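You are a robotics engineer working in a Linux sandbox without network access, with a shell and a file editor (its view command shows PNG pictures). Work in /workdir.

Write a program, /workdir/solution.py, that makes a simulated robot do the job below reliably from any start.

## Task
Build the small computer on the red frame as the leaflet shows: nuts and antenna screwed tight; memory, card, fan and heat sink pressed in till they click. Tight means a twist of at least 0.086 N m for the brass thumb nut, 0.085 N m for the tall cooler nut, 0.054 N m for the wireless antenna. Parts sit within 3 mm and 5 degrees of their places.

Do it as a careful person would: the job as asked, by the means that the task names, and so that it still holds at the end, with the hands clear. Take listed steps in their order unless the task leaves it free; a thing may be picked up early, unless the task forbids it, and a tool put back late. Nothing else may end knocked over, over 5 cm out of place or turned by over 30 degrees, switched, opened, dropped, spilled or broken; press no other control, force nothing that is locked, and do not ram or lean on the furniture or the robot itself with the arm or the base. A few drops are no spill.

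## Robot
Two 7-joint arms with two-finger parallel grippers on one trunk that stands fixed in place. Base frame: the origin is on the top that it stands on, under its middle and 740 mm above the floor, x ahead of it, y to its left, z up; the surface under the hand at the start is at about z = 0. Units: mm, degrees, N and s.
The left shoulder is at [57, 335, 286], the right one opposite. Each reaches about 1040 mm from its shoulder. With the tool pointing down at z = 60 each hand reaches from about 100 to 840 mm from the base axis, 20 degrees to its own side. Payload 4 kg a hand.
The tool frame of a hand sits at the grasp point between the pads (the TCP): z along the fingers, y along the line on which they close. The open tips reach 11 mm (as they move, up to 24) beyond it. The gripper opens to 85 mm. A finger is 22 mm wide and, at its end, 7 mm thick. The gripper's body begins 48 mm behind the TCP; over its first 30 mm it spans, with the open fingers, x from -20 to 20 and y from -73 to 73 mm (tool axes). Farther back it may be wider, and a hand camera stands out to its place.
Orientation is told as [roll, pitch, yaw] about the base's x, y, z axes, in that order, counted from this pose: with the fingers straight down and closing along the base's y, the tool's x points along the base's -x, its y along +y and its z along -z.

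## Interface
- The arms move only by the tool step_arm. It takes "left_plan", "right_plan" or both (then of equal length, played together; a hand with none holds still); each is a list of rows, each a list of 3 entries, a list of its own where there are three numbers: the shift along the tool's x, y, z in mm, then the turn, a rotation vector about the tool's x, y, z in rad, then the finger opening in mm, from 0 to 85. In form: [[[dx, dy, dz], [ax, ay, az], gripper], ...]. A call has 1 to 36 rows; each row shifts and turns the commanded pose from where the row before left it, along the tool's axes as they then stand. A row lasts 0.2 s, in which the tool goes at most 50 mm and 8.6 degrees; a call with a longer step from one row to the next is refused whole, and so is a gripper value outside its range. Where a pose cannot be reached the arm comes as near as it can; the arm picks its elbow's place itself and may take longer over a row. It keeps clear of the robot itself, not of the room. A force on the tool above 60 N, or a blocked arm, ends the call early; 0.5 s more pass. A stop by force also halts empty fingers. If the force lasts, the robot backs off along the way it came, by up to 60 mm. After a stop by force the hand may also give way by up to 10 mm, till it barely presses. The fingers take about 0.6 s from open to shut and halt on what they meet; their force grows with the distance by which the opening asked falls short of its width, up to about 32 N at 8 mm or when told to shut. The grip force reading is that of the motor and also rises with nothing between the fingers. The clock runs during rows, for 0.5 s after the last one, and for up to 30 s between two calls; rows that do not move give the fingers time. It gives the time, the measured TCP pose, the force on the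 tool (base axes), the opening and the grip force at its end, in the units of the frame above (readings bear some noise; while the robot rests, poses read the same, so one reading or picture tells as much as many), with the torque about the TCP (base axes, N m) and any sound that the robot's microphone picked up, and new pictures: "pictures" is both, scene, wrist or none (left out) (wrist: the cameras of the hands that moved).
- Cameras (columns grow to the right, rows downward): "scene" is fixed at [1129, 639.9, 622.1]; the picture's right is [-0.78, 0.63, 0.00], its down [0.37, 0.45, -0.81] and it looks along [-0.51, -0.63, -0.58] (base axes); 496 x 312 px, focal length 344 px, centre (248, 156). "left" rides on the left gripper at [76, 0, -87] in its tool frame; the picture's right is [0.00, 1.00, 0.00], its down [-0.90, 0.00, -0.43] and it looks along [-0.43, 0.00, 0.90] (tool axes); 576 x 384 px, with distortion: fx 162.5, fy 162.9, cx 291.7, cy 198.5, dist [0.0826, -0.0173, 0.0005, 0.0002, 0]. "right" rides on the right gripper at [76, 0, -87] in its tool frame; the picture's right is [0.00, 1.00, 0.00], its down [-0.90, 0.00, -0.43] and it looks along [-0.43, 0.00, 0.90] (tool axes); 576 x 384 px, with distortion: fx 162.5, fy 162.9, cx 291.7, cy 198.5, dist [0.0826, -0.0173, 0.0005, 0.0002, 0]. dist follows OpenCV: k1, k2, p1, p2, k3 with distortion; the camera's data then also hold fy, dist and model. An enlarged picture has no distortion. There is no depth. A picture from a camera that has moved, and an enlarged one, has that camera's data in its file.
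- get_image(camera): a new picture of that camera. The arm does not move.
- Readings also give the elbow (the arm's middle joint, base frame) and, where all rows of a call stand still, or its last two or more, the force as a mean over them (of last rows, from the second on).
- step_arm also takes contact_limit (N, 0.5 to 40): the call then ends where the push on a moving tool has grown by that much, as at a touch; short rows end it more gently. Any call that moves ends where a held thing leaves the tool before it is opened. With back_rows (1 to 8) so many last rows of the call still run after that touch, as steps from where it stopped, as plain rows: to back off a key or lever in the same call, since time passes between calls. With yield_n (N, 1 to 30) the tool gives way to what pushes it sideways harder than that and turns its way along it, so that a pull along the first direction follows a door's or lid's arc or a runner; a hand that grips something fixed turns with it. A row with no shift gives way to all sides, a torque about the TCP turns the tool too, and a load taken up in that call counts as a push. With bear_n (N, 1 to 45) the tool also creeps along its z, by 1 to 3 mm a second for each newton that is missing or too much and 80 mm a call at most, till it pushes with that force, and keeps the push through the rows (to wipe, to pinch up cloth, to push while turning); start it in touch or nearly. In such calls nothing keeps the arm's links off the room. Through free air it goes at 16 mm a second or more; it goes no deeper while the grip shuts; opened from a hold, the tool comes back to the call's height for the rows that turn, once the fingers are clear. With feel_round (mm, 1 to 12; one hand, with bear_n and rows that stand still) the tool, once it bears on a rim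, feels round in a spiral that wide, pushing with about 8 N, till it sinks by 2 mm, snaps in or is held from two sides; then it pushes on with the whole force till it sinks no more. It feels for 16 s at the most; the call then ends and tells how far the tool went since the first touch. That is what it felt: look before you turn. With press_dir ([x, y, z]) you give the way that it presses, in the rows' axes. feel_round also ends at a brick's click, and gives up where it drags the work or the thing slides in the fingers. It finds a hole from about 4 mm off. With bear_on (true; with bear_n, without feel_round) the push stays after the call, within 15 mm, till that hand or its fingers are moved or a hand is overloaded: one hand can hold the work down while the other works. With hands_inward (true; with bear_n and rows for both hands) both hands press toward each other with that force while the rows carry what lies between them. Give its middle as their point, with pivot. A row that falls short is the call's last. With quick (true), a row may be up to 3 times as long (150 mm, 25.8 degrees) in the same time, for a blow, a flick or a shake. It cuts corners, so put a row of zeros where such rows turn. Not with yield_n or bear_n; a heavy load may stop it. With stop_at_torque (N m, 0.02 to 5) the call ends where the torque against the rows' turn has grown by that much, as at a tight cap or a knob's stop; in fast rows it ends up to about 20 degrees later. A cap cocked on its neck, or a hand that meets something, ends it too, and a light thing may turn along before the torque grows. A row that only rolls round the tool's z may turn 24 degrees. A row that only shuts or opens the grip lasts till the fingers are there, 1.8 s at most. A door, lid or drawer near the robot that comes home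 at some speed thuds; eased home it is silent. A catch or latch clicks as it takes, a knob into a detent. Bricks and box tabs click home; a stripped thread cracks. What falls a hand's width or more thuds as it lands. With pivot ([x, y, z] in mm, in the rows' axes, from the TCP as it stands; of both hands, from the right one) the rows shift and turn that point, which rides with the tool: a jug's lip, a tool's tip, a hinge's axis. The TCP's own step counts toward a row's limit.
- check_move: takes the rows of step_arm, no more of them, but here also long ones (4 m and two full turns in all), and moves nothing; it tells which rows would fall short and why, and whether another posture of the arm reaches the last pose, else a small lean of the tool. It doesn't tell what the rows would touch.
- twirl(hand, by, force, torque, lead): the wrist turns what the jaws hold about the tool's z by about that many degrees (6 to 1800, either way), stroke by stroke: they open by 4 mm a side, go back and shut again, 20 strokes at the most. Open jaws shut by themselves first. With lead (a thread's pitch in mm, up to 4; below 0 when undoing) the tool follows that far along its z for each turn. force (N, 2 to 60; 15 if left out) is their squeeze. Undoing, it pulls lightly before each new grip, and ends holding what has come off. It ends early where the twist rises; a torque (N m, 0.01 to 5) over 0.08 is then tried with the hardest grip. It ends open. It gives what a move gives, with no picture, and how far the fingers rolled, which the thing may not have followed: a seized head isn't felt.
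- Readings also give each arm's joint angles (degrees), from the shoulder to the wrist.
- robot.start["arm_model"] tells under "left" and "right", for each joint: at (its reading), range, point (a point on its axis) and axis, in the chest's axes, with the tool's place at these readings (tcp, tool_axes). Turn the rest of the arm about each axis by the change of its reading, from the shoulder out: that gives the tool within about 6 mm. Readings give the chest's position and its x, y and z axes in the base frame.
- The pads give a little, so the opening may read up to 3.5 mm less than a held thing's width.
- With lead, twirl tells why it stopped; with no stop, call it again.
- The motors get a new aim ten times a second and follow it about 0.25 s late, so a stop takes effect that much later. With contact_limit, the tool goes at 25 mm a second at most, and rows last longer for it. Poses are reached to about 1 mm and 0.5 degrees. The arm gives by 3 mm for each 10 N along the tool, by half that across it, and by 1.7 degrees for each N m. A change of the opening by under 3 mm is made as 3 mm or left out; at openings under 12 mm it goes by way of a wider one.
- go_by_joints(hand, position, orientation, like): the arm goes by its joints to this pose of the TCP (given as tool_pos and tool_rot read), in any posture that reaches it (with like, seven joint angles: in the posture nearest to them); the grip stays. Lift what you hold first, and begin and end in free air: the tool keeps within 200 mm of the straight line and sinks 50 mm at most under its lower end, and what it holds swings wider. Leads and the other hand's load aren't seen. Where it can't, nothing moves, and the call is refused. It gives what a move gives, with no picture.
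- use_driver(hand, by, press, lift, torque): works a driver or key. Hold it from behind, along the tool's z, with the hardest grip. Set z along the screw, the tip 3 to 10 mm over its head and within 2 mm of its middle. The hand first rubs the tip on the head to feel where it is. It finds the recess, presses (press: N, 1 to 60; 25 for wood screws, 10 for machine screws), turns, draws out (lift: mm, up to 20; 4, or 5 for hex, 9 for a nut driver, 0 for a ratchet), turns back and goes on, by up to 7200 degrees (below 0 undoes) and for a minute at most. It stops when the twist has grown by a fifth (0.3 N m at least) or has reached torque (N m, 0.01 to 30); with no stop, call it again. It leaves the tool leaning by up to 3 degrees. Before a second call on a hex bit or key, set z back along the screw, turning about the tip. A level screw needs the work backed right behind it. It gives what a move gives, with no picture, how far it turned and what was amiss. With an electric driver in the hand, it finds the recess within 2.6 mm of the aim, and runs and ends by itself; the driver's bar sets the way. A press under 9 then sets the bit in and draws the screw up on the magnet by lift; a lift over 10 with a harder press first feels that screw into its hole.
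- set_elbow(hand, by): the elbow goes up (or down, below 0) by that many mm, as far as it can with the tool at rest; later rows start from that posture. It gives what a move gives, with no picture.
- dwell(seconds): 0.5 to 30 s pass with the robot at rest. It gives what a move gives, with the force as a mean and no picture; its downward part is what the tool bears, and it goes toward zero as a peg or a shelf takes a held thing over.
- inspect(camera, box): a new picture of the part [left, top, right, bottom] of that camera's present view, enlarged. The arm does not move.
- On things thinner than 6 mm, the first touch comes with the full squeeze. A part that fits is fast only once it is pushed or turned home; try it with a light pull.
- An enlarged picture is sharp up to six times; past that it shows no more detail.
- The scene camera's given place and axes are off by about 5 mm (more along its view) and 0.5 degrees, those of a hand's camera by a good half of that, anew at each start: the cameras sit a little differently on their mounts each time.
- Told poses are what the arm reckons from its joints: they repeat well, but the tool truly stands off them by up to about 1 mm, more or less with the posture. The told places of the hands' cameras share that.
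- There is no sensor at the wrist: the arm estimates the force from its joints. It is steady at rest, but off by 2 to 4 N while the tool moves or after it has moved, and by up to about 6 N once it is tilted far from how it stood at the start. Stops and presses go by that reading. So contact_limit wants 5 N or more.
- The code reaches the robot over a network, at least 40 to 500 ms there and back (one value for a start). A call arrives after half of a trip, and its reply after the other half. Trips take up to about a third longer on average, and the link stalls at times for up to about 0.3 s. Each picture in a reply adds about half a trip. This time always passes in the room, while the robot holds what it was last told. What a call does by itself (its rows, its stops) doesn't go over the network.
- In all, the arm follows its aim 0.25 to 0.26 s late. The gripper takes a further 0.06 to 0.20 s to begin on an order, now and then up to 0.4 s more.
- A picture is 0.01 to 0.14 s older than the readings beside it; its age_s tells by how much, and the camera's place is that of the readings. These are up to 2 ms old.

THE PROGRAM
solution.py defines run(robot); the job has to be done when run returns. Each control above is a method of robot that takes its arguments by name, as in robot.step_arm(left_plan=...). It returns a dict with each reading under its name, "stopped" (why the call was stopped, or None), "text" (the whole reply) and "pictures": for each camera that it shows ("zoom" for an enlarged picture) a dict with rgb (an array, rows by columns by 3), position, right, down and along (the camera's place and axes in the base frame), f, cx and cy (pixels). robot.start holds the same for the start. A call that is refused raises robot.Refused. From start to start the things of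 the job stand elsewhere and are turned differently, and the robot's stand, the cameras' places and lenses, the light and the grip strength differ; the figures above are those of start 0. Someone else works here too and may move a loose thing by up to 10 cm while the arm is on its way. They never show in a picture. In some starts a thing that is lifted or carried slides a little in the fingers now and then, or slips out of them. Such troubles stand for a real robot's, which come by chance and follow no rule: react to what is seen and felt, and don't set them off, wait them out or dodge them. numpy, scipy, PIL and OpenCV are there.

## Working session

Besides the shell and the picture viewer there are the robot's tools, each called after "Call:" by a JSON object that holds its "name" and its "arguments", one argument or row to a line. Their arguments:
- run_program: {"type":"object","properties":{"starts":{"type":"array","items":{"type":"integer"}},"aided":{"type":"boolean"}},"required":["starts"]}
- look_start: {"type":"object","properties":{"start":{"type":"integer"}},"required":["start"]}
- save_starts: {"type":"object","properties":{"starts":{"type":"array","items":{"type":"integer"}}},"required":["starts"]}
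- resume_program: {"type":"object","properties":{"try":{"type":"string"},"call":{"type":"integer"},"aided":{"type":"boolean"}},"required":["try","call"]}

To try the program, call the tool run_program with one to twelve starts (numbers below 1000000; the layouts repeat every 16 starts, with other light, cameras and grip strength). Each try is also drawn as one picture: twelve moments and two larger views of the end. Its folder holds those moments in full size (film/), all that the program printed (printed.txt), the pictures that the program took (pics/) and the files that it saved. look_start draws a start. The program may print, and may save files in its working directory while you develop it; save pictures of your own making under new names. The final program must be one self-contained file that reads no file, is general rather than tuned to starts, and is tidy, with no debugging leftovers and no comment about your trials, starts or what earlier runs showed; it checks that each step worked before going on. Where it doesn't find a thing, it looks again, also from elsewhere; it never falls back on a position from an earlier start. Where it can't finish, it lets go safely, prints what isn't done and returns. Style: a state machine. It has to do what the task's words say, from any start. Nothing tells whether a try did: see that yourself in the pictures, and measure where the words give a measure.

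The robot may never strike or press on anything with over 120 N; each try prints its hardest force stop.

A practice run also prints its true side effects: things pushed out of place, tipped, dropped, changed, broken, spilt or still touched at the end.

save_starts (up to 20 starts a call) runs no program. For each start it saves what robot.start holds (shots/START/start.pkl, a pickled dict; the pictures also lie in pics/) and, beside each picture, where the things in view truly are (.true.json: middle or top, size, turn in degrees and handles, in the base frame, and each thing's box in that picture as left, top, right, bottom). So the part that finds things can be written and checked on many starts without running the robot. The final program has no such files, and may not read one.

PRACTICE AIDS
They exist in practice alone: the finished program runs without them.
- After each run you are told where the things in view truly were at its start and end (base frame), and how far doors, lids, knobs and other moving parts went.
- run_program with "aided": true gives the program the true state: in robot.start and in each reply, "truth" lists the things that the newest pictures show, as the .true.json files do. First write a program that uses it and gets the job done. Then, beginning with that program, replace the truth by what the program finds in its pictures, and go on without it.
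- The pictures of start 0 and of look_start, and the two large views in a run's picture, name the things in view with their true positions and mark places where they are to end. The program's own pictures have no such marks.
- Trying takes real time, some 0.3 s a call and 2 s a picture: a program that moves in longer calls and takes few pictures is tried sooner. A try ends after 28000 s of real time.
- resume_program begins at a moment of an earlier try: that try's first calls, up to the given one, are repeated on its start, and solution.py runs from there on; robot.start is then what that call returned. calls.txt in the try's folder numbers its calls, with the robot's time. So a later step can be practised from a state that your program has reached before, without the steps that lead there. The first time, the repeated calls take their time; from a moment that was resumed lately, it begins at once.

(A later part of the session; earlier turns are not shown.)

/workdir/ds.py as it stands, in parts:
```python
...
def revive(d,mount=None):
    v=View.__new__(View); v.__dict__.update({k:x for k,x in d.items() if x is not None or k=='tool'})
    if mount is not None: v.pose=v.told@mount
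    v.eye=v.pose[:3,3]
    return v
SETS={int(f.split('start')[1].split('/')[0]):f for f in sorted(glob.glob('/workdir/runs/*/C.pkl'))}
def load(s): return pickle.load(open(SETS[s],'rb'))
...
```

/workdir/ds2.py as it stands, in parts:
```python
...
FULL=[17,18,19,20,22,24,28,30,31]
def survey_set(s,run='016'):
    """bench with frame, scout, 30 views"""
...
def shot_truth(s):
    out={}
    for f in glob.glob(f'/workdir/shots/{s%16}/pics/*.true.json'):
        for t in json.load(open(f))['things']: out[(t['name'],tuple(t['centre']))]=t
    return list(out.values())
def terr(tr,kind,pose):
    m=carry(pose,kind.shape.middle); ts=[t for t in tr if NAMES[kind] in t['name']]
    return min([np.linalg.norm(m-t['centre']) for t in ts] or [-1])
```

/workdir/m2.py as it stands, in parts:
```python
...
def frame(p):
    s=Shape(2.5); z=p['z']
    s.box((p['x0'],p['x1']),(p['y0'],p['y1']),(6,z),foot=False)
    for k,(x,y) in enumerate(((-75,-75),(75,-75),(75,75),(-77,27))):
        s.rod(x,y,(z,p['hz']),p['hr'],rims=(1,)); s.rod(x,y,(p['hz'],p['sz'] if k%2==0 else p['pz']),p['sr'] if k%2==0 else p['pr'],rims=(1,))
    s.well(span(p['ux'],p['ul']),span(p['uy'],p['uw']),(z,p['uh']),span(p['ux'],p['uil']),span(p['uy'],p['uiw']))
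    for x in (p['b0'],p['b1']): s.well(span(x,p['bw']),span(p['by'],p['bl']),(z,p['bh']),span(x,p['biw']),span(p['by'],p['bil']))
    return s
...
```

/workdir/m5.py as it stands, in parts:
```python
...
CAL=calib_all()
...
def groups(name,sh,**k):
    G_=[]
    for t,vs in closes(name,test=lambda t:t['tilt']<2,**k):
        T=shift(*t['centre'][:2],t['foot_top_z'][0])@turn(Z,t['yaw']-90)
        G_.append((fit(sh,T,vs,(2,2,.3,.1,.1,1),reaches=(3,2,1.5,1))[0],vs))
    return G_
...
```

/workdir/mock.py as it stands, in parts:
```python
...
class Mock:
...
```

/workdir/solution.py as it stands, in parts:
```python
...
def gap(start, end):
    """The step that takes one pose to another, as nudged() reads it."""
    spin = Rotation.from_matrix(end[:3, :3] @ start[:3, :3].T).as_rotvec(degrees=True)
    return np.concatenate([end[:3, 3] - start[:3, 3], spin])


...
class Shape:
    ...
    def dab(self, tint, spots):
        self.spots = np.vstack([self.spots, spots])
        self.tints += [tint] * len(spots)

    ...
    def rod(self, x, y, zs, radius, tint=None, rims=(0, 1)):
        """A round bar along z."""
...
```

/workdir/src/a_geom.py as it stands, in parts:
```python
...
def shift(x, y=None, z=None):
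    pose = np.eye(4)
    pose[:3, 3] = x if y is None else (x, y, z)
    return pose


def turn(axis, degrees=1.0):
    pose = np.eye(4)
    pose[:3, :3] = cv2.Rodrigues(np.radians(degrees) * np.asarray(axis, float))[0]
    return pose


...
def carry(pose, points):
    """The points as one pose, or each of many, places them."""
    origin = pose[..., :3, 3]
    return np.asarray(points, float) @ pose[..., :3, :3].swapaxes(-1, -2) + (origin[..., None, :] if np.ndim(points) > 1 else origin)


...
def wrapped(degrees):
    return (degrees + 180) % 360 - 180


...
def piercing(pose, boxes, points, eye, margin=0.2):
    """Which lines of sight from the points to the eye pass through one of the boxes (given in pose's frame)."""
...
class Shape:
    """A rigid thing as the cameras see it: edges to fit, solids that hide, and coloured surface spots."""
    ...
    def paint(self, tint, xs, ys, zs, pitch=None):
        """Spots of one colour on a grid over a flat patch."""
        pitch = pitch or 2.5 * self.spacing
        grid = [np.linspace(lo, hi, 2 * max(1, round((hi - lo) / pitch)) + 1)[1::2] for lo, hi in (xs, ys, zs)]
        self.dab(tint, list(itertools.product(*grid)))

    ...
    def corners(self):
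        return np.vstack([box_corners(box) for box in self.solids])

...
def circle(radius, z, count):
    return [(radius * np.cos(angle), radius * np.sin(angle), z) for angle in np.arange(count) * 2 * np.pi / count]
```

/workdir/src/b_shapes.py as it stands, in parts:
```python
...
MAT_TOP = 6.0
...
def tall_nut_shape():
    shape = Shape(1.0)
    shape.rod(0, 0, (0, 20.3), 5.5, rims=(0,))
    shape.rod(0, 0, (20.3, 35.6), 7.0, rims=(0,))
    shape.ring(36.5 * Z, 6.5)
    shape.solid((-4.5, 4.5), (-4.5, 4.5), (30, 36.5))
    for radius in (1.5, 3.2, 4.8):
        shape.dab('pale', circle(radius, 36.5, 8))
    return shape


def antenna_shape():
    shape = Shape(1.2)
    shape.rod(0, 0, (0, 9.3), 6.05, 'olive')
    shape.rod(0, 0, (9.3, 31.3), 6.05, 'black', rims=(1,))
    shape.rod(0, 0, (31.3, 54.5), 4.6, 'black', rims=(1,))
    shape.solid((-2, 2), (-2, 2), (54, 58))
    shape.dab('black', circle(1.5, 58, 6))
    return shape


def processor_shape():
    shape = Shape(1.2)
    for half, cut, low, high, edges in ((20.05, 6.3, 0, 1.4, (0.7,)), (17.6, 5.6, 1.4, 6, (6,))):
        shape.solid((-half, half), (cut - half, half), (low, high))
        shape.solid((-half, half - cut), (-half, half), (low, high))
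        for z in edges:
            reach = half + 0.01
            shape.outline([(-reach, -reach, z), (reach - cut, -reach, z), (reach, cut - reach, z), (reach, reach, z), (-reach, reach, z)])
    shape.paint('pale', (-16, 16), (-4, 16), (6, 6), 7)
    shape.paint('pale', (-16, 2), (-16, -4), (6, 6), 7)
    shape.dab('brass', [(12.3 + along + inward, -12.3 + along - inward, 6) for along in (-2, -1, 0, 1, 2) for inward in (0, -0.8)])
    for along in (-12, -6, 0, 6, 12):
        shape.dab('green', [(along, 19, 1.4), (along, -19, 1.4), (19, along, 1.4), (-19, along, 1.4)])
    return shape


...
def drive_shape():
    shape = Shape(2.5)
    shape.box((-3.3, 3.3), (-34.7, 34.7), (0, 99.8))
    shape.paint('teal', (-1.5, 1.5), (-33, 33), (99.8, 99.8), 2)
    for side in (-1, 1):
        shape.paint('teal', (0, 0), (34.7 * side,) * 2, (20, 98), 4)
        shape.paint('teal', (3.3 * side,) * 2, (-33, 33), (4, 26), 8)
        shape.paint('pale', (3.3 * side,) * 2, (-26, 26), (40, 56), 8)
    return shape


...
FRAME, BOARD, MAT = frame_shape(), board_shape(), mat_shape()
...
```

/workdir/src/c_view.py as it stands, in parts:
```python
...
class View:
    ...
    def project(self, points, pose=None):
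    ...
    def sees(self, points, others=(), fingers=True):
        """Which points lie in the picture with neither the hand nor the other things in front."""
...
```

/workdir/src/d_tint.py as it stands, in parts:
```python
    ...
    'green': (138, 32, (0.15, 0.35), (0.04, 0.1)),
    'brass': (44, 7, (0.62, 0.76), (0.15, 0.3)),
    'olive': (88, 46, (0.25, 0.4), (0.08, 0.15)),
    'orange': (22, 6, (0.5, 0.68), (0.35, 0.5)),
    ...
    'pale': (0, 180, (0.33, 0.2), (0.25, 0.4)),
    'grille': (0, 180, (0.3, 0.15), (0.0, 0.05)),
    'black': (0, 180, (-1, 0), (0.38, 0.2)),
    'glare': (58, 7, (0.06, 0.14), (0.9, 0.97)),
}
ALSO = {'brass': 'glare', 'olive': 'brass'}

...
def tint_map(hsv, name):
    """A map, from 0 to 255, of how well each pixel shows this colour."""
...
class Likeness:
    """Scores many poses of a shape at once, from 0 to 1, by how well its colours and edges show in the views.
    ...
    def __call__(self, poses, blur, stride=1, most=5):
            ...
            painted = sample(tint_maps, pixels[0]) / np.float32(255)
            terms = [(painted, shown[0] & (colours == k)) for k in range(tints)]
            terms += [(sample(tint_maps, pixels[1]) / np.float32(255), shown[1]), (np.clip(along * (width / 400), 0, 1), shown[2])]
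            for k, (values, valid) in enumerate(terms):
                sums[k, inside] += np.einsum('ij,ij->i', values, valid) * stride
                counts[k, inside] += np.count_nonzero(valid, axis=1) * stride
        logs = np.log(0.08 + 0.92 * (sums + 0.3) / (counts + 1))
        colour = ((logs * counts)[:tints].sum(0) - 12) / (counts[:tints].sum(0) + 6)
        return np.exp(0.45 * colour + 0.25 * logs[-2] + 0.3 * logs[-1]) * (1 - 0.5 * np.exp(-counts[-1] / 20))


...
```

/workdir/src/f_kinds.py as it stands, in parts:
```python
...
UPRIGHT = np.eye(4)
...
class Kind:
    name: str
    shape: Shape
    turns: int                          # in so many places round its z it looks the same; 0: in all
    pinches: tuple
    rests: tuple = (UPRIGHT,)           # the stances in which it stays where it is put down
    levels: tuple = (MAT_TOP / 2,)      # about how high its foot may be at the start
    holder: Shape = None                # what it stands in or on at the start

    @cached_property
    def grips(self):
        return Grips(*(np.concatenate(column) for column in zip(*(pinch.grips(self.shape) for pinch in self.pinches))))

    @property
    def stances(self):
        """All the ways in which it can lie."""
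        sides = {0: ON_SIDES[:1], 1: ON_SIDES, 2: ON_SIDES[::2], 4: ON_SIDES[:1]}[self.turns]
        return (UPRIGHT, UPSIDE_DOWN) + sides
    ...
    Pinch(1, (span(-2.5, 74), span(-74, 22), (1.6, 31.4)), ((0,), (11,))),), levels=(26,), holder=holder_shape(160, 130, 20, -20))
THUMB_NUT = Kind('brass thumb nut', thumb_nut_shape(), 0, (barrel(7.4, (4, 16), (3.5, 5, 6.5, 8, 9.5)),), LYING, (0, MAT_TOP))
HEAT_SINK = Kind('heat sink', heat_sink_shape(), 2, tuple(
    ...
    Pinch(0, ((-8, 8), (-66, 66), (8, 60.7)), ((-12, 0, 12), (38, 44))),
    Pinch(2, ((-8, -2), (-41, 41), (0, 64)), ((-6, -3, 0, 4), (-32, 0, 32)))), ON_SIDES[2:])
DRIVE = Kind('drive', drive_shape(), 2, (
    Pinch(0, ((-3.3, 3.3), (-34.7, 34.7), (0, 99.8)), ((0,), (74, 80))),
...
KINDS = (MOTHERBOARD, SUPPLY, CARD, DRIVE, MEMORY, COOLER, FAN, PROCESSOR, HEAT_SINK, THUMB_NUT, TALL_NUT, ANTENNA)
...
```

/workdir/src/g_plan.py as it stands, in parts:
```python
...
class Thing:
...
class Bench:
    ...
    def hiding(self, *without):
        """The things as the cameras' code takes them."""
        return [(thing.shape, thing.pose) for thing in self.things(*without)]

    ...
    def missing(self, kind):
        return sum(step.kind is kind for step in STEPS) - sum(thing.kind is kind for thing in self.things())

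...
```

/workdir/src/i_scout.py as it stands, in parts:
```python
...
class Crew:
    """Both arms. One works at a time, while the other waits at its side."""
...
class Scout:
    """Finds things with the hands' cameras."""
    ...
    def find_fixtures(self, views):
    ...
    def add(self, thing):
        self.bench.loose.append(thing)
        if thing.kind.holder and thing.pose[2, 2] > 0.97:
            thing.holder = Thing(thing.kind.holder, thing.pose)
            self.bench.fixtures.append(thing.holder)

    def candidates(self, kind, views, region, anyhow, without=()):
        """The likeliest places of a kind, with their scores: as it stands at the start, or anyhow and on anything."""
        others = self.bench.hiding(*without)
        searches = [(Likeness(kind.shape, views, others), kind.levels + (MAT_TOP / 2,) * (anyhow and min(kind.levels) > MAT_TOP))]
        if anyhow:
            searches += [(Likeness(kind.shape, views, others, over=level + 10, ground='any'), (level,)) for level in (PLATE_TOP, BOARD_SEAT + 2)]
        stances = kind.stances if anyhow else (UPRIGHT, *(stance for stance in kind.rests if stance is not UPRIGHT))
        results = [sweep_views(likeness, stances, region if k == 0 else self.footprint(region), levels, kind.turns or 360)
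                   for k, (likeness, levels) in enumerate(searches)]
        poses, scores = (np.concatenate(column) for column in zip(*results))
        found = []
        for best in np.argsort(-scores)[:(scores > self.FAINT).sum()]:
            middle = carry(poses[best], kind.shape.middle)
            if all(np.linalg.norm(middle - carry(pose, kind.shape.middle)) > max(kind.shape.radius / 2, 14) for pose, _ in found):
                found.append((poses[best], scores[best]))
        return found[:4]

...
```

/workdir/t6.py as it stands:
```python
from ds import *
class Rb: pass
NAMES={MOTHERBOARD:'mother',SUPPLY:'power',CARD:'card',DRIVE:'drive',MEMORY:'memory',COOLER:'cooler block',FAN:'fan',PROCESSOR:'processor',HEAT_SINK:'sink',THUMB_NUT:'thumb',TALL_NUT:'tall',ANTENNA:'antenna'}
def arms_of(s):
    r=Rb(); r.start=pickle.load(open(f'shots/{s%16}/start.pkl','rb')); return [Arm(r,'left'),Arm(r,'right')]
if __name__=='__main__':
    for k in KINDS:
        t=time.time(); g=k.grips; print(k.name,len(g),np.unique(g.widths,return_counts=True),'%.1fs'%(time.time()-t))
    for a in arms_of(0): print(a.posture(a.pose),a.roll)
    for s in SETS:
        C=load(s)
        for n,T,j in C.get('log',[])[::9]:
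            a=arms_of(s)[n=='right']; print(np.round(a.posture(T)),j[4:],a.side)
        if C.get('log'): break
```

View /workdir/v/b.png

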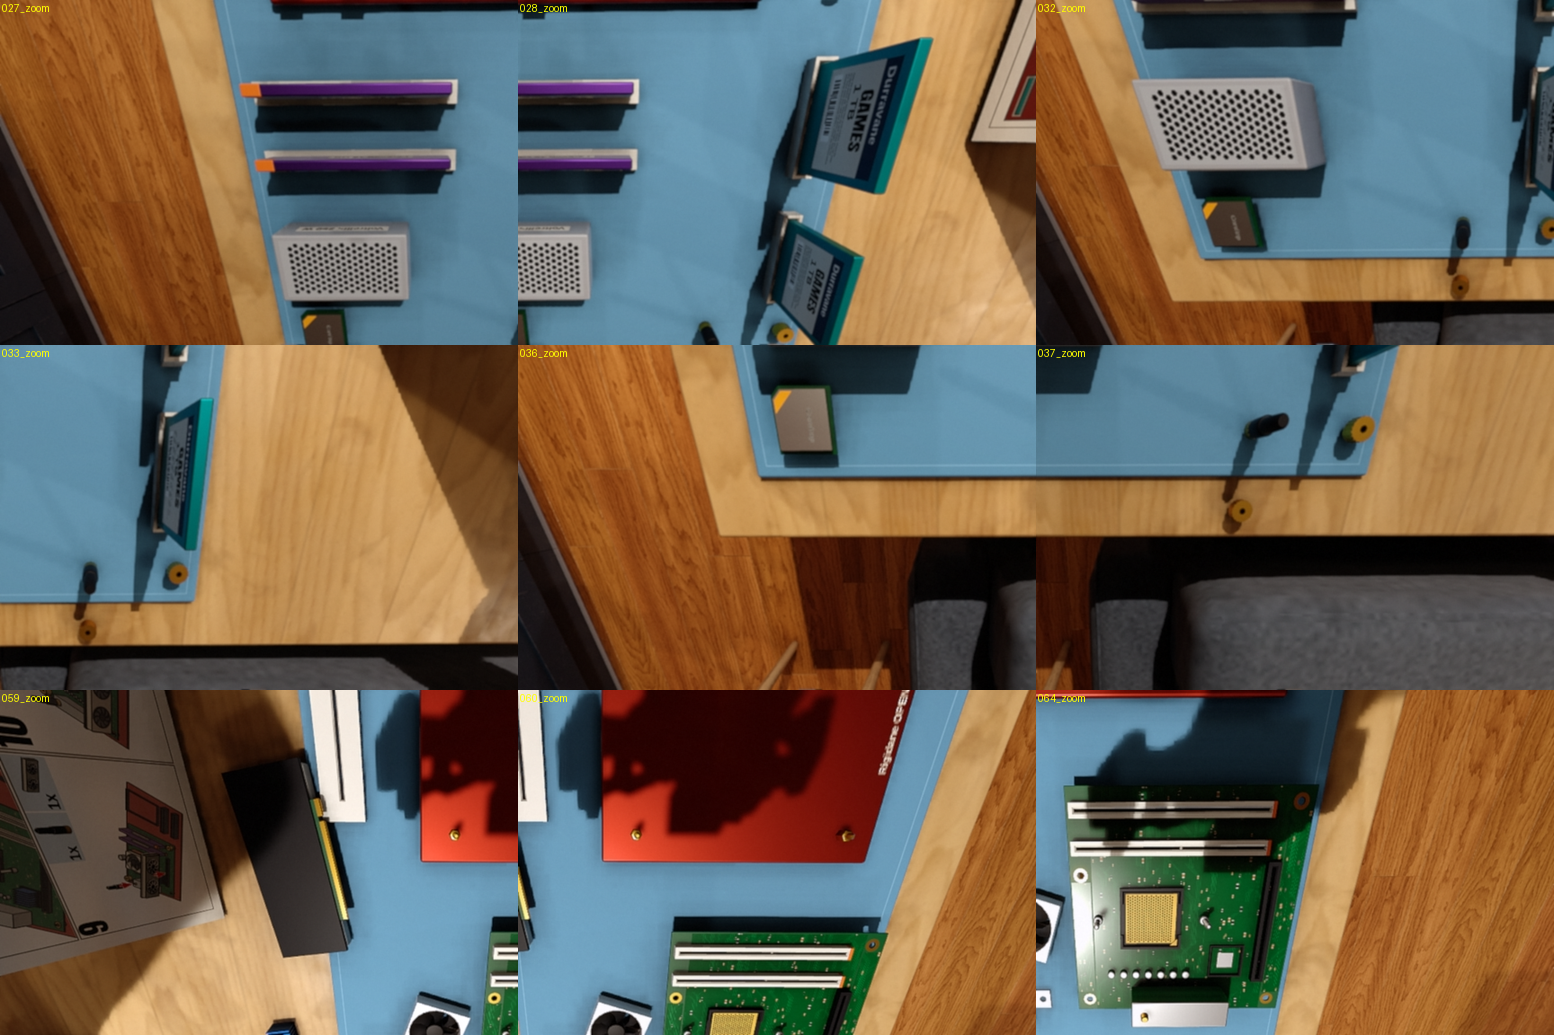

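```bash
cd /workdir; cat > sets.py <<'E'
from ds2 import *
from m5 import CAL
def all_truth(s):
    """layout truth, merged from all sources"""
    tr=shot_truth(s)
    for k in (s%16,s%16+16):
        if k in SETS: tr+=list(load(k)['truth'].values())
    out=[]
    for t in tr:
        if not any(u['name']==t['name'] and np.linalg.norm(np.subtract(u['centre'],t['centre']))<20 for u in out): out.append(t)
    return out
def dataset(s):
    """frame pose, views"""
    if s in FULL:
        b,sc,views=survey_set(s); return b.frame.pose,views
    C=load(s); return CAL[s,'left'][1],[revive(d,CAL[s,n][0]) for n in('left','right') for d in C[n]['sv']+C[n]['cal'][:1]+[c[2] for c in C.get('close',[]) if c[0]==n]]
ALL=sorted(SETS)+FULL
def upright_items(s):
    return [(k,shift(*t['centre'][:2],t['foot_top_z'][0])@turn(Z,t['yaw']-90)) for t in all_truth(s) for k in KINDS if NAMES[k] in t['name'] and t['tilt']<2]
E
cat > t10.py <<'E'
from sets import *
st={}
for s in ALL:
    f,vs=dataset(s); items=[(k.name,k.shape,T) for k,T in upright_items(s)]+[('frame',FRAME,f)]
    w=Shape(); w.paint('wood',(-230,-195),(200,450),(0,0),7); w.paint('wood',(-230,-195),(-380,-200),(0,0),7);w.paint('wood',(143,150),(-380,400),(0,0),7); w.paint('mat',(-170,130),(-360,460),(6,6),14); items.append(('bench',w,f))
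    oth=[(a,b) for _,a,b in items if len(a.solids)]
    for k,sh,T in items:
        for v in vs:
            P=carry(T,sh.spots); keep=v.sees(P,[(a,b) for a,b in oth if b is not T or k=='bench'])&~piercing(T,sh.solids,P,v.eye)
            px=np.round(v.project(P[keep])).astype(int); rgb=cv2.GaussianBlur(v.rgb,(0,0),.8) if len(px) else None
            for tn,p,q in zip(np.array(sh.tints)[keep],px,sh.spots[keep]): st.setdefault((k,tn),{}).setdefault(s,[]).append(rgb[p[1],p[0]])
pickle.dump(st,open('v/col.pkl','wb'))
keys=sorted(st,key=lambda k:k[1]); W=np.zeros((len(keys)*26,230+len(ALL)*60,3),np.uint8)
for i,k in enumerate(keys):
    cv2.putText(W,k[0][:14]+' '+k[1],(2,26*i+18),0,.5,(255,255,255))
    for j,s in enumerate(ALL):
        a=np.array(st[k].get(s,[]))
        if len(a):
            a=a[np.argsort(a.astype(int).sum(1))][np.linspace(0,len(a)-1,58).astype(int)]; W[26*i:26*i+24,230+60*j:288+60*j]=a
Image.fromarray(W).save('v/a.png'); print(ALL)
E
OMP_NUM_THREADS=1 timeout 400 python3 t10.py
```

```text
[0, 1, 2, 3, 4, 5, 6, 8, 10, 11, 12, 13, 14, 15, 16, 17, 18, 19, 20, 22, 24, 28, 30, 31]
```

View /workdir/v/a.png

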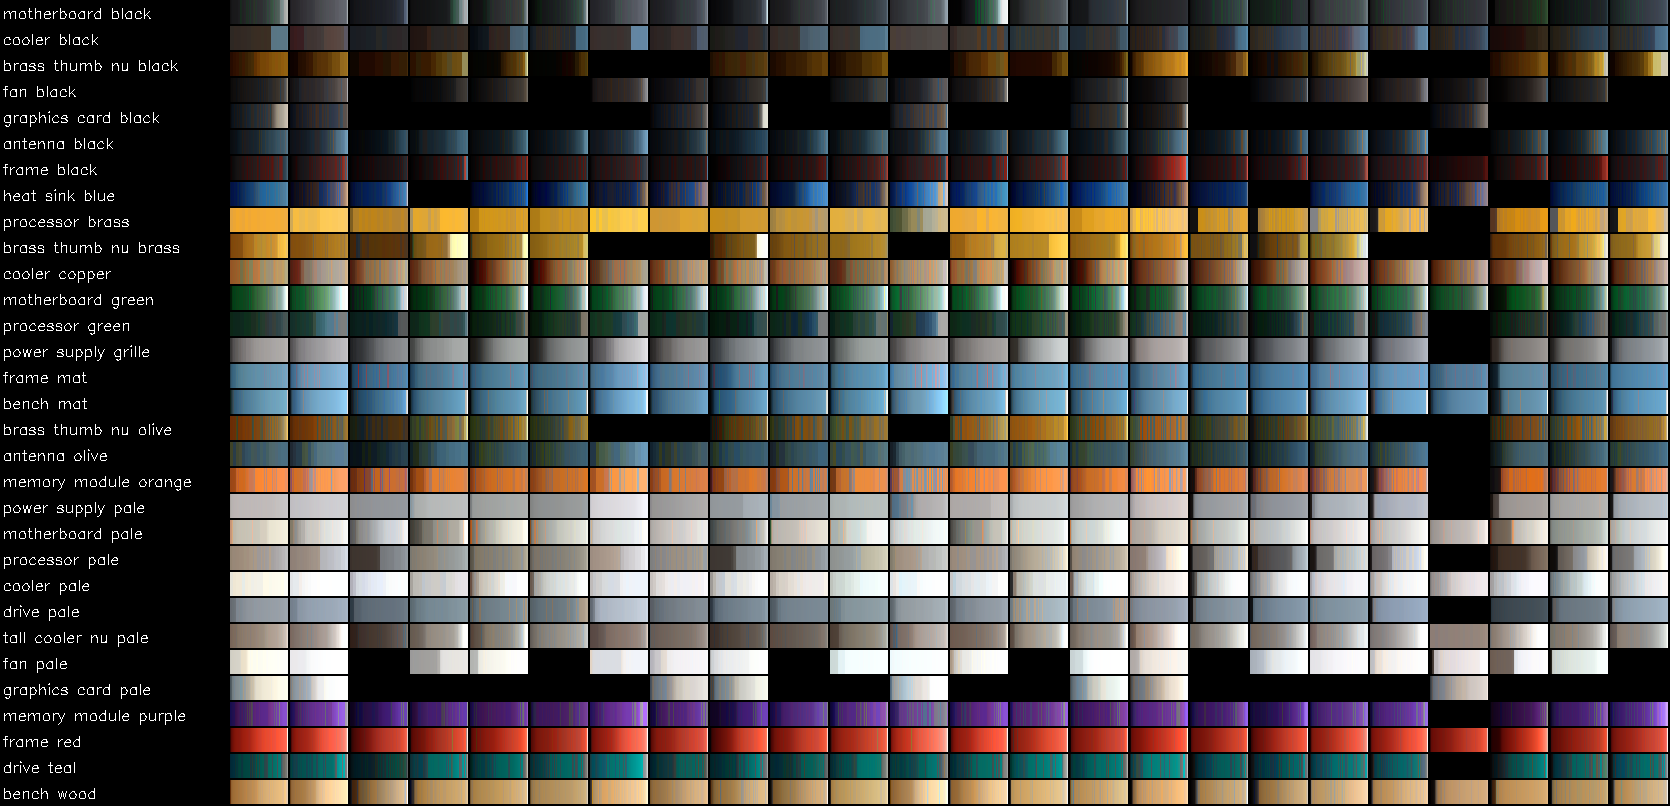

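```bash
cd /workdir; cat > t11.py <<'E'
from ds import *
st=pickle.load(open('v/col.pkl','rb'))
for k in sorted(st,key=lambda k:k[1]):
    a=np.vstack([np.array(v)[np.linspace(0,len(v)-1,200).astype(int)] for v in st[k].values() if len(v)]).astype(np.uint8)
    h=cv2.cvtColor(a[None].astype(np.float32)/255,cv2.COLOR_RGB2HSV)[0]; m=np.degrees(np.angle(np.exp(1j*np.radians(h[:,0])).mean())); h[:,0]=m+wrapped(h[:,0]-m)
    per=[tint_map(cv2.split(cv2.cvtColor(np.array(v,np.uint8)[None],cv2.COLOR_RGB2HSV_FULL)),'ground' if k[0]=='bench' else k[1]).mean()/255 for v in st[k].values() if len(v)>10]
    gr=tint_map(cv2.split(cv2.cvtColor(a[None],cv2.COLOR_RGB2HSV_FULL)),'ground').mean()/255
    q=[3,15,50,85,97]; print('%-24s'%(k[1]+' '+k[0][:12]),'H',np.percentile(h[:,0],q).round(),'S',np.percentile(h[:,1],q),'V',np.percentile(h[:,2],q),'hit %.2f min %.2f gr %.2f'%(np.mean(per),np.min(per),gr))
E
python3 t11.py
```

```text
black motherboard        H [-252. -206. -148. -120.  -60.] S [0.04 0.09 0.16 0.29 0.49] V [0.06 0.11 0.2  0.33 0.53] hit 0.76 min 0.47 gr 0.02
black cooler             H [-158. -154.    9.   32.   60.] S [0.07 0.14 0.3  0.45 0.6 ] V [0.11 0.16 0.22 0.42 0.58] hit 0.67 min 0.42 gr 0.30
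black brass thumb        H [11. 20. 34. 40. 62.] S [0.27 0.77 0.92 0.97 1.  ] V [0.02 0.08 0.26 0.51 0.79] hit 0.55 min 0.11 gr 0.21
black fan                H [-154. -140.   -0.   27.   45.] S [0.03 0.08 0.16 0.33 0.62] V [0.02 0.06 0.14 0.25 0.41] hit 0.88 min 0.71 gr 0.03
black graphics car       H [-156. -146.   10.   30.   45.] S [0.05 0.12 0.32 0.52 0.67] V [0.04 0.09 0.19 0.34 0.66] hit 0.77 min 0.56 gr 0.10
black antenna            H [-327. -160. -155. -143.   12.] S [0.09 0.29 0.46 0.6  0.71] V [0.05 0.08 0.18 0.4  0.58] hit 0.71 min 0.59 gr 0.41
black frame              H [-154.  -60.    0.    5.   11.] S [0.07 0.16 0.5  0.75 0.87] V [0.03 0.07 0.15 0.29 0.55] hit 0.84 min 0.44 gr 0.03
blue heat sink           H [-156. -151. -141. -102.   27.] S [0.17 0.4  0.76 0.93 0.99] V [0.09 0.19 0.36 0.6  0.75] hit 0.59 min 0.20 gr 0.17
brass processor          H [30. 38. 40. 41. 60.] S [0.11 0.54 0.74 0.84 0.89] V [0.33 0.72 0.85 0.96 0.99] hit 0.63 min 0.00 gr 0.24
brass brass thumb        H [29. 34. 39. 43. 60.] S [0.12 0.6  0.8  0.87 0.91] V [0.25 0.43 0.6  0.81 1.  ] hit 0.65 min 0.18 gr 0.23
copper cooler            H [ 3. 16. 27. 40. 51.] S [0.09 0.18 0.51 0.76 0.95] V [0.19 0.38 0.58 0.72 0.82] hit 0.90 min 0.81 gr 0.36
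green motherboard        H [ 76. 126. 141. 169. 203.] S [0.05 0.18 0.51 0.88 0.98] V [0.11 0.23 0.38 0.66 0.95] hit 0.71 min 0.63 gr 0.01
green processor          H [ 30. 120. 157. 195. 207.] S [0.02 0.17 0.47 0.7  0.8 ] V [0.09 0.15 0.23 0.42 0.62] hit 0.45 min 0.11 gr 0.14
grille power supply      H [-300. -195. -140.   20.   30.] S [0.01 0.02 0.04 0.08 0.16] V [0.15 0.31 0.53 0.67 0.76] hit 0.99 min 0.90 gr 0.00
mat frame                H [-160. -158. -156. -152. -127.] S [0.22 0.39 0.46 0.54 0.63] V [0.41 0.53 0.63 0.74 0.83] hit 0.92 min 0.80 gr 0.92
mat bench                H [-168. -159. -157. -155. -151.] S [0.07 0.41 0.47 0.54 0.64] V [0.21 0.47 0.65 0.79 0.9 ] hit 0.92 min 0.83 gr 0.91
olive brass thumb        H [ 26.  30.  42. 132. 198.] S [0.14 0.29 0.62 0.85 0.95] V [0.16 0.24 0.42 0.6  0.75] hit 0.41 min 0.11 gr 0.40
olive antenna            H [-281. -213. -163. -157. -154.] S [0.23 0.3  0.41 0.5  0.61] V [0.15 0.23 0.36 0.5  0.59] hit 0.07 min 0.00 gr 0.61
orange memory modul      H [-131.   16.   24.   26.   28.] S [0.14 0.47 0.71 0.82 0.88] V [0.37 0.59 0.8  0.95 1.  ] hit 0.71 min 0.31 gr 0.37
pale power supply        H [-240. -180. -142.   12.   30.] S [0.01 0.01 0.04 0.07 0.13] V [0.52 0.6  0.69 0.78 0.87] hit 0.98 min 0.82 gr 0.01
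pale motherboard         H [  0.  27.  60. 174. 210.] S [0.   0.02 0.05 0.09 0.26] V [0.41 0.62 0.81 0.93 0.99] hit 0.96 min 0.81 gr 0.01
pale processor           H [-144.  -40.   33.  168.  208.] S [0.01 0.03 0.11 0.19 0.33] V [0.24 0.43 0.61 0.78 0.97] hit 0.89 min 0.16 gr 0.01
pale cooler              H [-343. -327. -170. -105.    0.] S [0.   0.01 0.03 0.07 0.12] V [0.58 0.77 0.93 1.   1.  ] hit 0.99 min 0.91 gr 0.00
pale drive               H [-327. -159. -153. -148. -143.] S [0.08 0.11 0.17 0.21 0.26] V [0.32 0.48 0.6  0.71 0.78] hit 0.93 min 0.34 gr 0.04
pale tall cooler         H [ -0.  20.  27.  45. 198.] S [0.   0.03 0.13 0.21 0.31] V [0.28 0.41 0.57 0.76 1.  ] hit 0.90 min 0.28 gr 0.01
pale fan                 H [-120.  -36.   47.  192.  220.] S [0.   0.   0.02 0.06 0.17] V [0.61 0.85 0.96 1.   1.  ] hit 0.99 min 0.94 gr 0.00
pale graphics car        H [  0.  25.  47. 206. 215.] S [0.   0.03 0.08 0.15 0.23] V [0.42 0.56 0.81 0.99 1.  ] hit 0.97 min 0.94 gr 0.02
purple memory modul      H [-122. -105.  -91.  -83.  -78.] S [0.12 0.5  0.68 0.76 0.85] V [0.19 0.31 0.47 0.64 0.84] hit 0.87 min 0.52 gr 0.01
red frame                H [ 3.  5.  7.  9. 10.] S [0.54 0.72 0.82 0.91 0.94] V [0.31 0.48 0.7  0.93 1.  ] hit 0.96 min 0.81 gr 0.00
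teal drive               H [-280. -186. -181. -166. -157.] S [0.05 0.34 0.93 0.99 1.  ] V [0.14 0.23 0.36 0.47 0.58] hit 0.65 min 0.39 gr 0.19
wood bench               H [27. 32. 34. 37. 42.] S [0.17 0.33 0.44 0.55 0.63] V [0.25 0.61 0.76 0.88 0.99] hit 0.84 min 0.66 gr 0.84
```

```bash
cd /workdir; python3 - <<'E'
p='src/d_tint.py'; s=open(p).read()
s=s.replace("""    'brass': (44, 7, (0.62, 0.76), (0.15, 0.3)),
    'olive': (88, 46, (0.25, 0.4), (0.08, 0.15)),""","""    'brass': (39, 8, (0.6, 0.74), (0.1, 0.2)),
    'olive': (108, 62, (0.2, 0.33), (0.06, 0.12)),""")
s=s.replace("""    'grille': (0, 180, (0.3, 0.15), (0.0, 0.05)),
""","""    'grey': (0, 180, (0.3, 0.18), (0.0, 0.05)),
    'steel': (25, 25, (0.5, 0.36), (0.6, 0.45)),
""").replace("'olive': 'brass'}","'olive': 'brass', 'steel': 'grey'}")
s=s.replace("        return np.exp(0.45 * colour","        self.terms = np.exp([colour, logs[-2], logs[-1]]).T\n        return np.exp(0.45 * colour")
open(p,'w').write(s)
p='src/b_shapes.py'; s=open(p).read()
s=s.replace("'grille'","'grey'").replace("shape.dab('pale', circle(radius, 36.5, 8))","shape.dab('steel', circle(radius, 36.5, 8))").replace("shape.paint('pale', (-16, 16), (-4, 16)","shape.paint('steel', (-16, 16), (-4, 16)").replace("shape.paint('pale', (-16, 2)","shape.paint('steel', (-16, 2)").replace("shape.rod(0, 0, (0, 9.3), 6.05, 'olive')","shape.rod(0, 0, (0, 9.3), 6.05)")
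s=s.replace("shape.paint('pale', (3.3 * side,) * 2, (-26, 26)","shape.paint('grey', (3.3 * side,) * 2, (-26, 26)")
open(p,'w').write(s)
p='src/f_kinds.py'; s=open(p).read()
s=s.replace("""    holder: Shape = None                # what it stands in or on at the start
""","""    holder: Shape = None                # what it stands in or on at the start
    topples: bool = False               # whether it is likely to be found lying
""").replace("LYING, (0, MAT_TOP))","LYING, (0, MAT_TOP), topples=True)").replace("ON_SIDES[2:])\nDRIVE","ON_SIDES[2:], topples=True)\nDRIVE")
open(p,'w').write(s)
p='src/i_scout.py'; s=open(p).read()
s=s.replace("(UPRIGHT, *(stance for stance in kind.rests if stance is not UPRIGHT))","(UPRIGHT, *(stance for stance in kind.rests if kind.topples and stance is not UPRIGHT))")
open(p,'w').write(s)
E
cat > t9.py <<'E'
from sets import *
mode=sys.argv[1]; feats=[]
for s in [int(a) for a in sys.argv[2:]]:
    tr=all_truth(s); t1=time.process_time()
    if s in FULL:
        b,sc,views=survey_set(s); sc.find_fixtures(views[2::3]); vs=views[2::3] if mode=='w' else [v for k,v in enumerate(views) if k%3<2]; del views
    else:
        m=Mock(s); b=Bench(); sc=Scout(m,Crew(m,b),b); b.frame=Thing(FRAME,CAL[s,'left'][1]); C=load(s); vs=[revive(d,CAL[s,n][0]) for n in('left','right') for d in C[n]['sv']]; sc.find_fixtures(vs)
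    line=['%s'%gap(b.frame.pose,b.mat.pose)[:2].round()]
    region=np.transpose([b.mat.corners.min(0) - (110, 30, 0), b.mat.corners.max(0) + 30])[:2]
    for kind in KINDS:
        r=sc.candidates(kind,vs,region,False); n=b.missing(kind); txt=kind.name[:3]+kind.name[-1]; L=Likeness(kind.shape,vs,b.hiding())
        for k,(p,c) in enumerate(r):
            e=terr(tr,kind,p); L(p[None],.7); feats.append((s,kind.name,e,c,*L.terms[0]))
            if e<9 or (e<0 and k<n): sc.add(Thing(kind.shape,p,kind))
            if k<n: txt+=' %.2f/%.0f%s'%(c,e,'!!' if e>9 else '')
            elif k==n or e<9: txt+=' (%.2f%s)'%(c,'!' if 0<=e<9 else '')
        line.append(txt+(' MISSING' if b.missing(kind) else ''))
    print(s,'%.0fs'%(time.process_time()-t1),'|'.join(line),flush=True)
pickle.dump(feats,open(f'v/feat{mode}{s}.pkl','wb'))
E
export OMP_NUM_THREADS=1; rm -f v/feat*; (timeout 400 python3 t9.py z 17 18 19 20 22 2 12 13 & timeout 400 python3 t9.py z 24 28 30 31 0 5 11 15 10; wait) 2>&1 | cut -c1-400
cat > t12.py <<'E'
from ds import *
F=[f for p in glob.glob('v/feat*') for f in pickle.load(open(p,'rb'))]
for k in KINDS:
    for lab,sel in(('true',lambda e:0<=e<9),('false',lambda e:e>25)):
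        a=np.array([f[3:] for f in F if f[1]==k.name and sel(f[2])])
        if len(a): print('%-10s %-5s %2d'%(k.name[:10],lab,len(a)),*[n+str(np.percentile(a[:,i],[0,15,50] if lab=='true' else [50,85,100])) for i,n in enumerate(('score','col','gr','edge'))])
E
python3 t12.py
```

```text
24 23s [-19.  50.]|motd 0.75/2 (0.40)|powy 0.82/3 (0.63)|grad 0.73/4 (0.48)|drie 0.70/4 0.61/8 (0.55)|meme 0.73/3 0.68/6 (0.56)|coor 0.77/1 (0.47)|fann 0.86/1 (0.40)|pror 0.86/3 (0.44)|heak 0.56/0|brat 0.60/2 0.46/173!! (0.41) MISSING|talt 0.71/5 0.64/149!! (0.63) MISSING|anta 0.80/5 (0.59)
17 27s [-20.  51.]|motd 0.79/1 (0.45)|powy 0.87/2 (0.55)|grad 0.75/5 (0.52)|drie 0.69/1 0.67/5 (0.38)|meme 0.69/2 0.64/2 (0.56)|coor 0.76/1 (0.52)|fann 0.87/1 (0.40)|pror 0.78/2 (0.37)|heak 0.48/4 (0.39)|brat 0.69/2 0.68/2 (0.51)|talt 0.79/5 0.76/2 (0.65)|anta 0.73/2 (0.54)
28 23s [-20.  50.]|motd 0.68/1 (0.37)|powy 0.80/1 (0.50)|grad 0.62/2 (0.56)|drie 0.63/8 0.62/8|meme 0.65/4 0.63/3 (0.53)|coor 0.74/2 (0.53)|fann 0.74/1 (0.51)|pror 0.69/1 (0.41)|heak 0.48/8 (0.42)|brat 0.71/2 0.34/51!! (0.33) MISSING|talt 0.79/4 0.77/1 (0.69)|anta 0.77/3 (0.65)
18 23s [-19.  50.]|motd 0.77/1 (0.41)|powy 0.85/2 (0.51)|grad 0.80/1 (0.55)|drie 0.71/4 0.69/2 (0.47)|meme 0.72/3 0.66/2 (0.58)|coor 0.76/1 (0.53)|fann 0.80/1 (0.43)|pror 0.81/2 (0.40)|heak 0.75/3 (0.38)|brat 0.80/1 0.55/6 (0.49)|talt 0.86/3 0.80/1 (0.65)|anta 0.81/2 (0.61)
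30 22s [-19.  50.]|motd 0.77/1 (0.35)|powy 0.84/2 (0.56)|grad 0.77/2 (0.49)|drie 0.72/3 0.71/3 (0.48)|meme 0.77/2 0.68/5 (0.56)|coor 0.74/3 (0.50)|fann 0.81/1 (0.48)|pror 0.84/2 (0.43)|heak 0.78/1 (0.47)|brat 0.80/2 0.80/2 (0.41)|talt 0.84/4 0.79/3 (0.59)|anta 0.80/3 (0.53)
19 21s [-20.  50.]|motd 0.72/1 (0.40)|powy 0.82/2 (0.51)|grad 0.67/3 (0.52)|drie 0.65/1 0.64/3 (0.50)|meme 0.70/4 0.68/4 (0.53)|coor 0.75/2 (0.50)|fann 0.81/0 (0.46)|pror 0.80/1 (0.39)|heak 0.61/1 (0.50)|brat 0.76/2 0.75/1 (0.45)|talt 0.84/5 0.82/1 (0.62)|anta 0.80/2 (0.64)
31 21s [-20.  50.]|motd 0.75/2 (0.39)|powy 0.86/1 (0.46)|grad 0.76/2 (0.49)|drie 0.70/3 0.69/4|meme 0.69/3 0.64/3 (0.54)|coor 0.76/2 (0.51)|fann 0.83/2 (0.41)|pror 0.80/1 (0.52)|heak 0.84/1|brat 0.81/2 0.54/2 (0.45)|talt 0.86/3 0.80/2 (0.64)|anta 0.76/2 (0.60)
20 20s [-20.  18.]|motd 0.74/1 (0.41)|powy 0.86/2 (0.50)|grad 0.74/2 (0.48)|drie 0.70/3 0.68/3|meme 0.73/1 0.66/1 (0.56)|coor 0.73/1 (0.52)|fann 0.80/1 (0.47)|pror 0.81/2 (0.51)|heak 0.73/2 (0.39)|brat 0.76/2 0.69/2 (0.45)|talt 0.85/4 0.75/3 (0.61)|anta 0.77/3 (0.55)
0 8s [-21.  50.]|motd 0.68/2 (0.38)|powy 0.81/1 (0.48)|grad 0.69/4 (0.51)|drie 0.64/3 0.64/3 (0.39)|meme 0.64/0 0.63/5 (0.54)|coor 0.75/1 (0.48)|fann 0.82/1 (0.42)|pror 0.77/1 (0.60)|heak 0.60/2|brat 0.61/1 0.54/0 (0.36)|talt 0.71/8 0.68/2 (0.58)|anta 0.67/5 (0.59)
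5 10s [-20. 124.]|motd 0.65/3 (0.42)|powy 0.81/1 (0.58)|grad 0.66/3 (0.52)|drie 0.67/5 0.43/26!! (0.39) MISSING|meme 0.64/2 0.63/3 (0.51)|coor 0.75/2 (0.50)|fann 0.81/2 (0.46)|pror 0.77/1 (0.61)|heak 0.65/2 (0.32)|brat 0.68/1 0.67/1 (0.37)|talt 0.76/1 0.75/3 (0.59)|anta 0.70/1 (0.53)
22 21s [-19.  50.]|motd 0.74/3 (0.40)|powy 0.85/2 (0.53)|grad 0.69/1 (0.47)|drie 0.70/5 0.68/3 (0.48)|meme 0.71/3 0.66/2 (0.54)|coor 0.76/2 (0.51)|fann 0.81/2 (0.45)|pror 0.78/2 (0.37)|heak 0.64/3 (0.45)|brat 0.64/1 0.55/2 (0.36)|talt 0.86/2 0.80/2 (0.65)|anta 0.76/2 (0.57)
11 10s [-20. 124.]|motd 0.67/1 (0.38)|powy 0.80/3 (0.50)|grad 0.62/3 (0.48)|drie 0.64/1 0.48/20!! (0.34) MISSING|meme 0.65/2 0.60/2 (0.52)|coor 0.76/1 (0.52)|fann 0.82/1 (0.42)|pror 0.78/2 (0.61)|heak 0.67/4 (0.30)|brat 0.72/7 0.66/1 (0.41)|talt 0.76/3 0.76/3 (0.59)|anta 0.71/3 (0.58)
2 10s [-21.  53.]|motd 0.63/2 (0.40)|powy 0.78/3 (0.47)|grad 0.67/2 (0.49)|drie 0.61/3 0.55/3|meme 0.70/2 0.57/6 (0.54)|coor 0.74/2 (0.54)|fann 0.78/2 (0.46)|pror 0.76/3 (0.44)|heak 0.72/4 (0.41)|brat 0.63/1 0.59/4 (0.42)|talt 0.77/2 0.75/3 (0.60)|anta 0.79/3 (0.62)
15 8s [-20.  50.]|motd 0.64/2 (0.37)|powy 0.79/1 (0.52)|grad 0.67/1 (0.48)|drie 0.67/6 0.65/3|meme 0.63/1 0.61/3 (0.48)|coor 0.74/1 (0.57)|fann 0.78/1 (0.48)|pror 0.73/1 (0.59)|heak 0.65/2|brat 0.66/2 0.55/3 (0.46)|talt 0.78/1 0.73/2 (0.59)|anta 0.65/1 (0.58)
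12 9s [-20. 113.]|motd 0.67/1 (0.37)|powy 0.81/1 (0.51)|grad 0.75/2 (0.47)|drie 0.63/4 0.49/14!! (0.31) MISSING|meme 0.66/3 0.61/4 (0.48)|coor 0.74/1 (0.53)|fann 0.83/1 (0.44)|pror 0.76/1 (0.57)|heak 0.55/2 (0.34)|brat 0.69/1 0.67/1 (0.37)|talt 0.74/0 0.72/3 (0.57)|anta 0.69/2 (0.53)
10 10s [-19.  42.]|motd 0.62/3 (0.41)|powy 0.68/2 (0.48)|grad 0.66/5 (0.47)|drie 0.67/3 0.60/4 (0.43)|meme 0.63/2 0.58/7 (0.51)|coor 0.73/2 (0.52)|fann 0.77/3 (0.43)|pror 0.78/3 (0.63)|heak 0.58/1 (0.34)|brat 0.75/2 0.61/1 (0.37)|talt 0.76/2 0.66/519!! (0.65!)|anta 0.70/8 (0.64)
13 10s [-20.  49.]|motd 0.64/4 (0.36)|powy 0.77/4 (0.53)|grad 0.66/5 (0.49)|drie 0.66/6 0.63/2 (0.40)|meme 0.60/5 0.51/49!! (0.49) MISSING|coor 0.72/2 (0.51)|fann 0.75/3 (0.41)|pror 0.62/4 (0.48)|heak 0.67/6|brat 0.58/4 0.56/2 (0.35)|talt 0.77/3 0.74/5 (0.60)|anta 0.70/4 (0.56)
motherboar true  17 score[0.62 0.64 0.68] col[0.65 0.69 0.72] gr[0.59 0.71 0.78] edge[0.48 0.53 0.6 ]
motherboar false 44 score[0.37 0.4  0.45] col[0.4  0.45 0.51] gr[0.63 0.7  0.97] edge[0.23 0.27 0.29]
power supp true  17 score[0.68 0.79 0.81] col[0.87 0.88 0.9 ] gr[0.47 0.82 0.92] edge[0.55 0.61 0.66]
power supp false 51 score[0.48 0.52 0.63] col[0.5  0.6  0.73] gr[0.79 0.91 0.97] edge[0.33 0.41 0.51]
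graphics c true  17 score[0.62 0.66 0.69] col[0.62 0.74 0.78] gr[0.44 0.71 0.82] edge[0.38 0.5  0.55]
graphics c false 49 score[0.48 0.5  0.56] col[0.46 0.56 0.66] gr[0.76 0.83 0.99] edge[0.34 0.41 0.46]
drive      true  31 score[0.55 0.63 0.67] col[0.58 0.66 0.74] gr[0.57 0.62 0.69] edge[0.47 0.52 0.58]
drive      false 13 score[0.43 0.49 0.55] col[0.46 0.49 0.61] gr[0.65 0.7  0.71] edge[0.33 0.39 0.44]
memory mod true  33 score[0.57 0.61 0.65] col[0.62 0.71 0.76] gr[0.43 0.51 0.63] edge[0.41 0.51 0.6 ]
memory mod false 34 score[0.52 0.55 0.58] col[0.57 0.63 0.67] gr[0.59 0.68 0.75] edge[0.41 0.44 0.51]
cooler     true  17 score[0.72 0.73 0.75] col[0.72 0.79 0.83] gr[0.78 0.89 0.92] edge[0.5  0.55 0.57]
cooler     false 51 score[0.49 0.52 0.57] col[0.74 0.78 0.88] gr[0.77 0.87 0.94] edge[0.21 0.25 0.36]
fan        true  17 score[0.74 0.78 0.81] col[0.75 0.8  0.83] gr[0.59 0.81 0.9 ] edge[0.66 0.69 0.74]
fan        false 48 score[0.41 0.45 0.51] col[0.42 0.49 0.63] gr[0.83 0.94 0.99] edge[0.27 0.35 0.45]
processor  true  17 score[0.62 0.75 0.78] col[0.43 0.73 0.76] gr[0.62 0.85 0.9 ] edge[0.66 0.7  0.72]
processor  false 15 score[0.4  0.44 0.46] col[0.31 0.42 0.52] gr[0.8  0.82 0.98] edge[0.4  0.42 0.48]
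heat sink  true  17 score[0.48 0.56 0.65] col[0.39 0.49 0.6 ] gr[0.57 0.74 0.85] edge[0.32 0.46 0.53]
heat sink  false 31 score[0.38 0.45 0.5 ] col[0.35 0.41 0.68] gr[0.73 0.83 0.94] edge[0.29 0.32 0.43]
brass thum true  32 score[0.54 0.56 0.67] col[0.49 0.56 0.66] gr[0.51 0.71 0.87] edge[0.28 0.47 0.61]
brass thum false 34 score[0.39 0.46 0.51] col[0.36 0.46 0.57] gr[0.78 0.94 0.98] edge[0.37 0.44 0.57]
tall coole true  33 score[0.65 0.73 0.77] col[0.72 0.85 0.88] gr[0.85 0.91 0.97] edge[0.33 0.48 0.55]
tall coole false 35 score[0.6  0.65 0.69] col[0.78 0.88 0.92] gr[0.81 0.9  0.99] edge[0.41 0.47 0.54]
antenna    true  17 score[0.65 0.69 0.76] col[0.61 0.66 0.72] gr[0.94 0.95 0.97] edge[0.5  0.54 0.61]
antenna    false 51 score[0.56 0.61 0.65] col[0.67 0.72 0.86] gr[0.71 0.89 0.96] edge[0.42 0.48 0.58]
```

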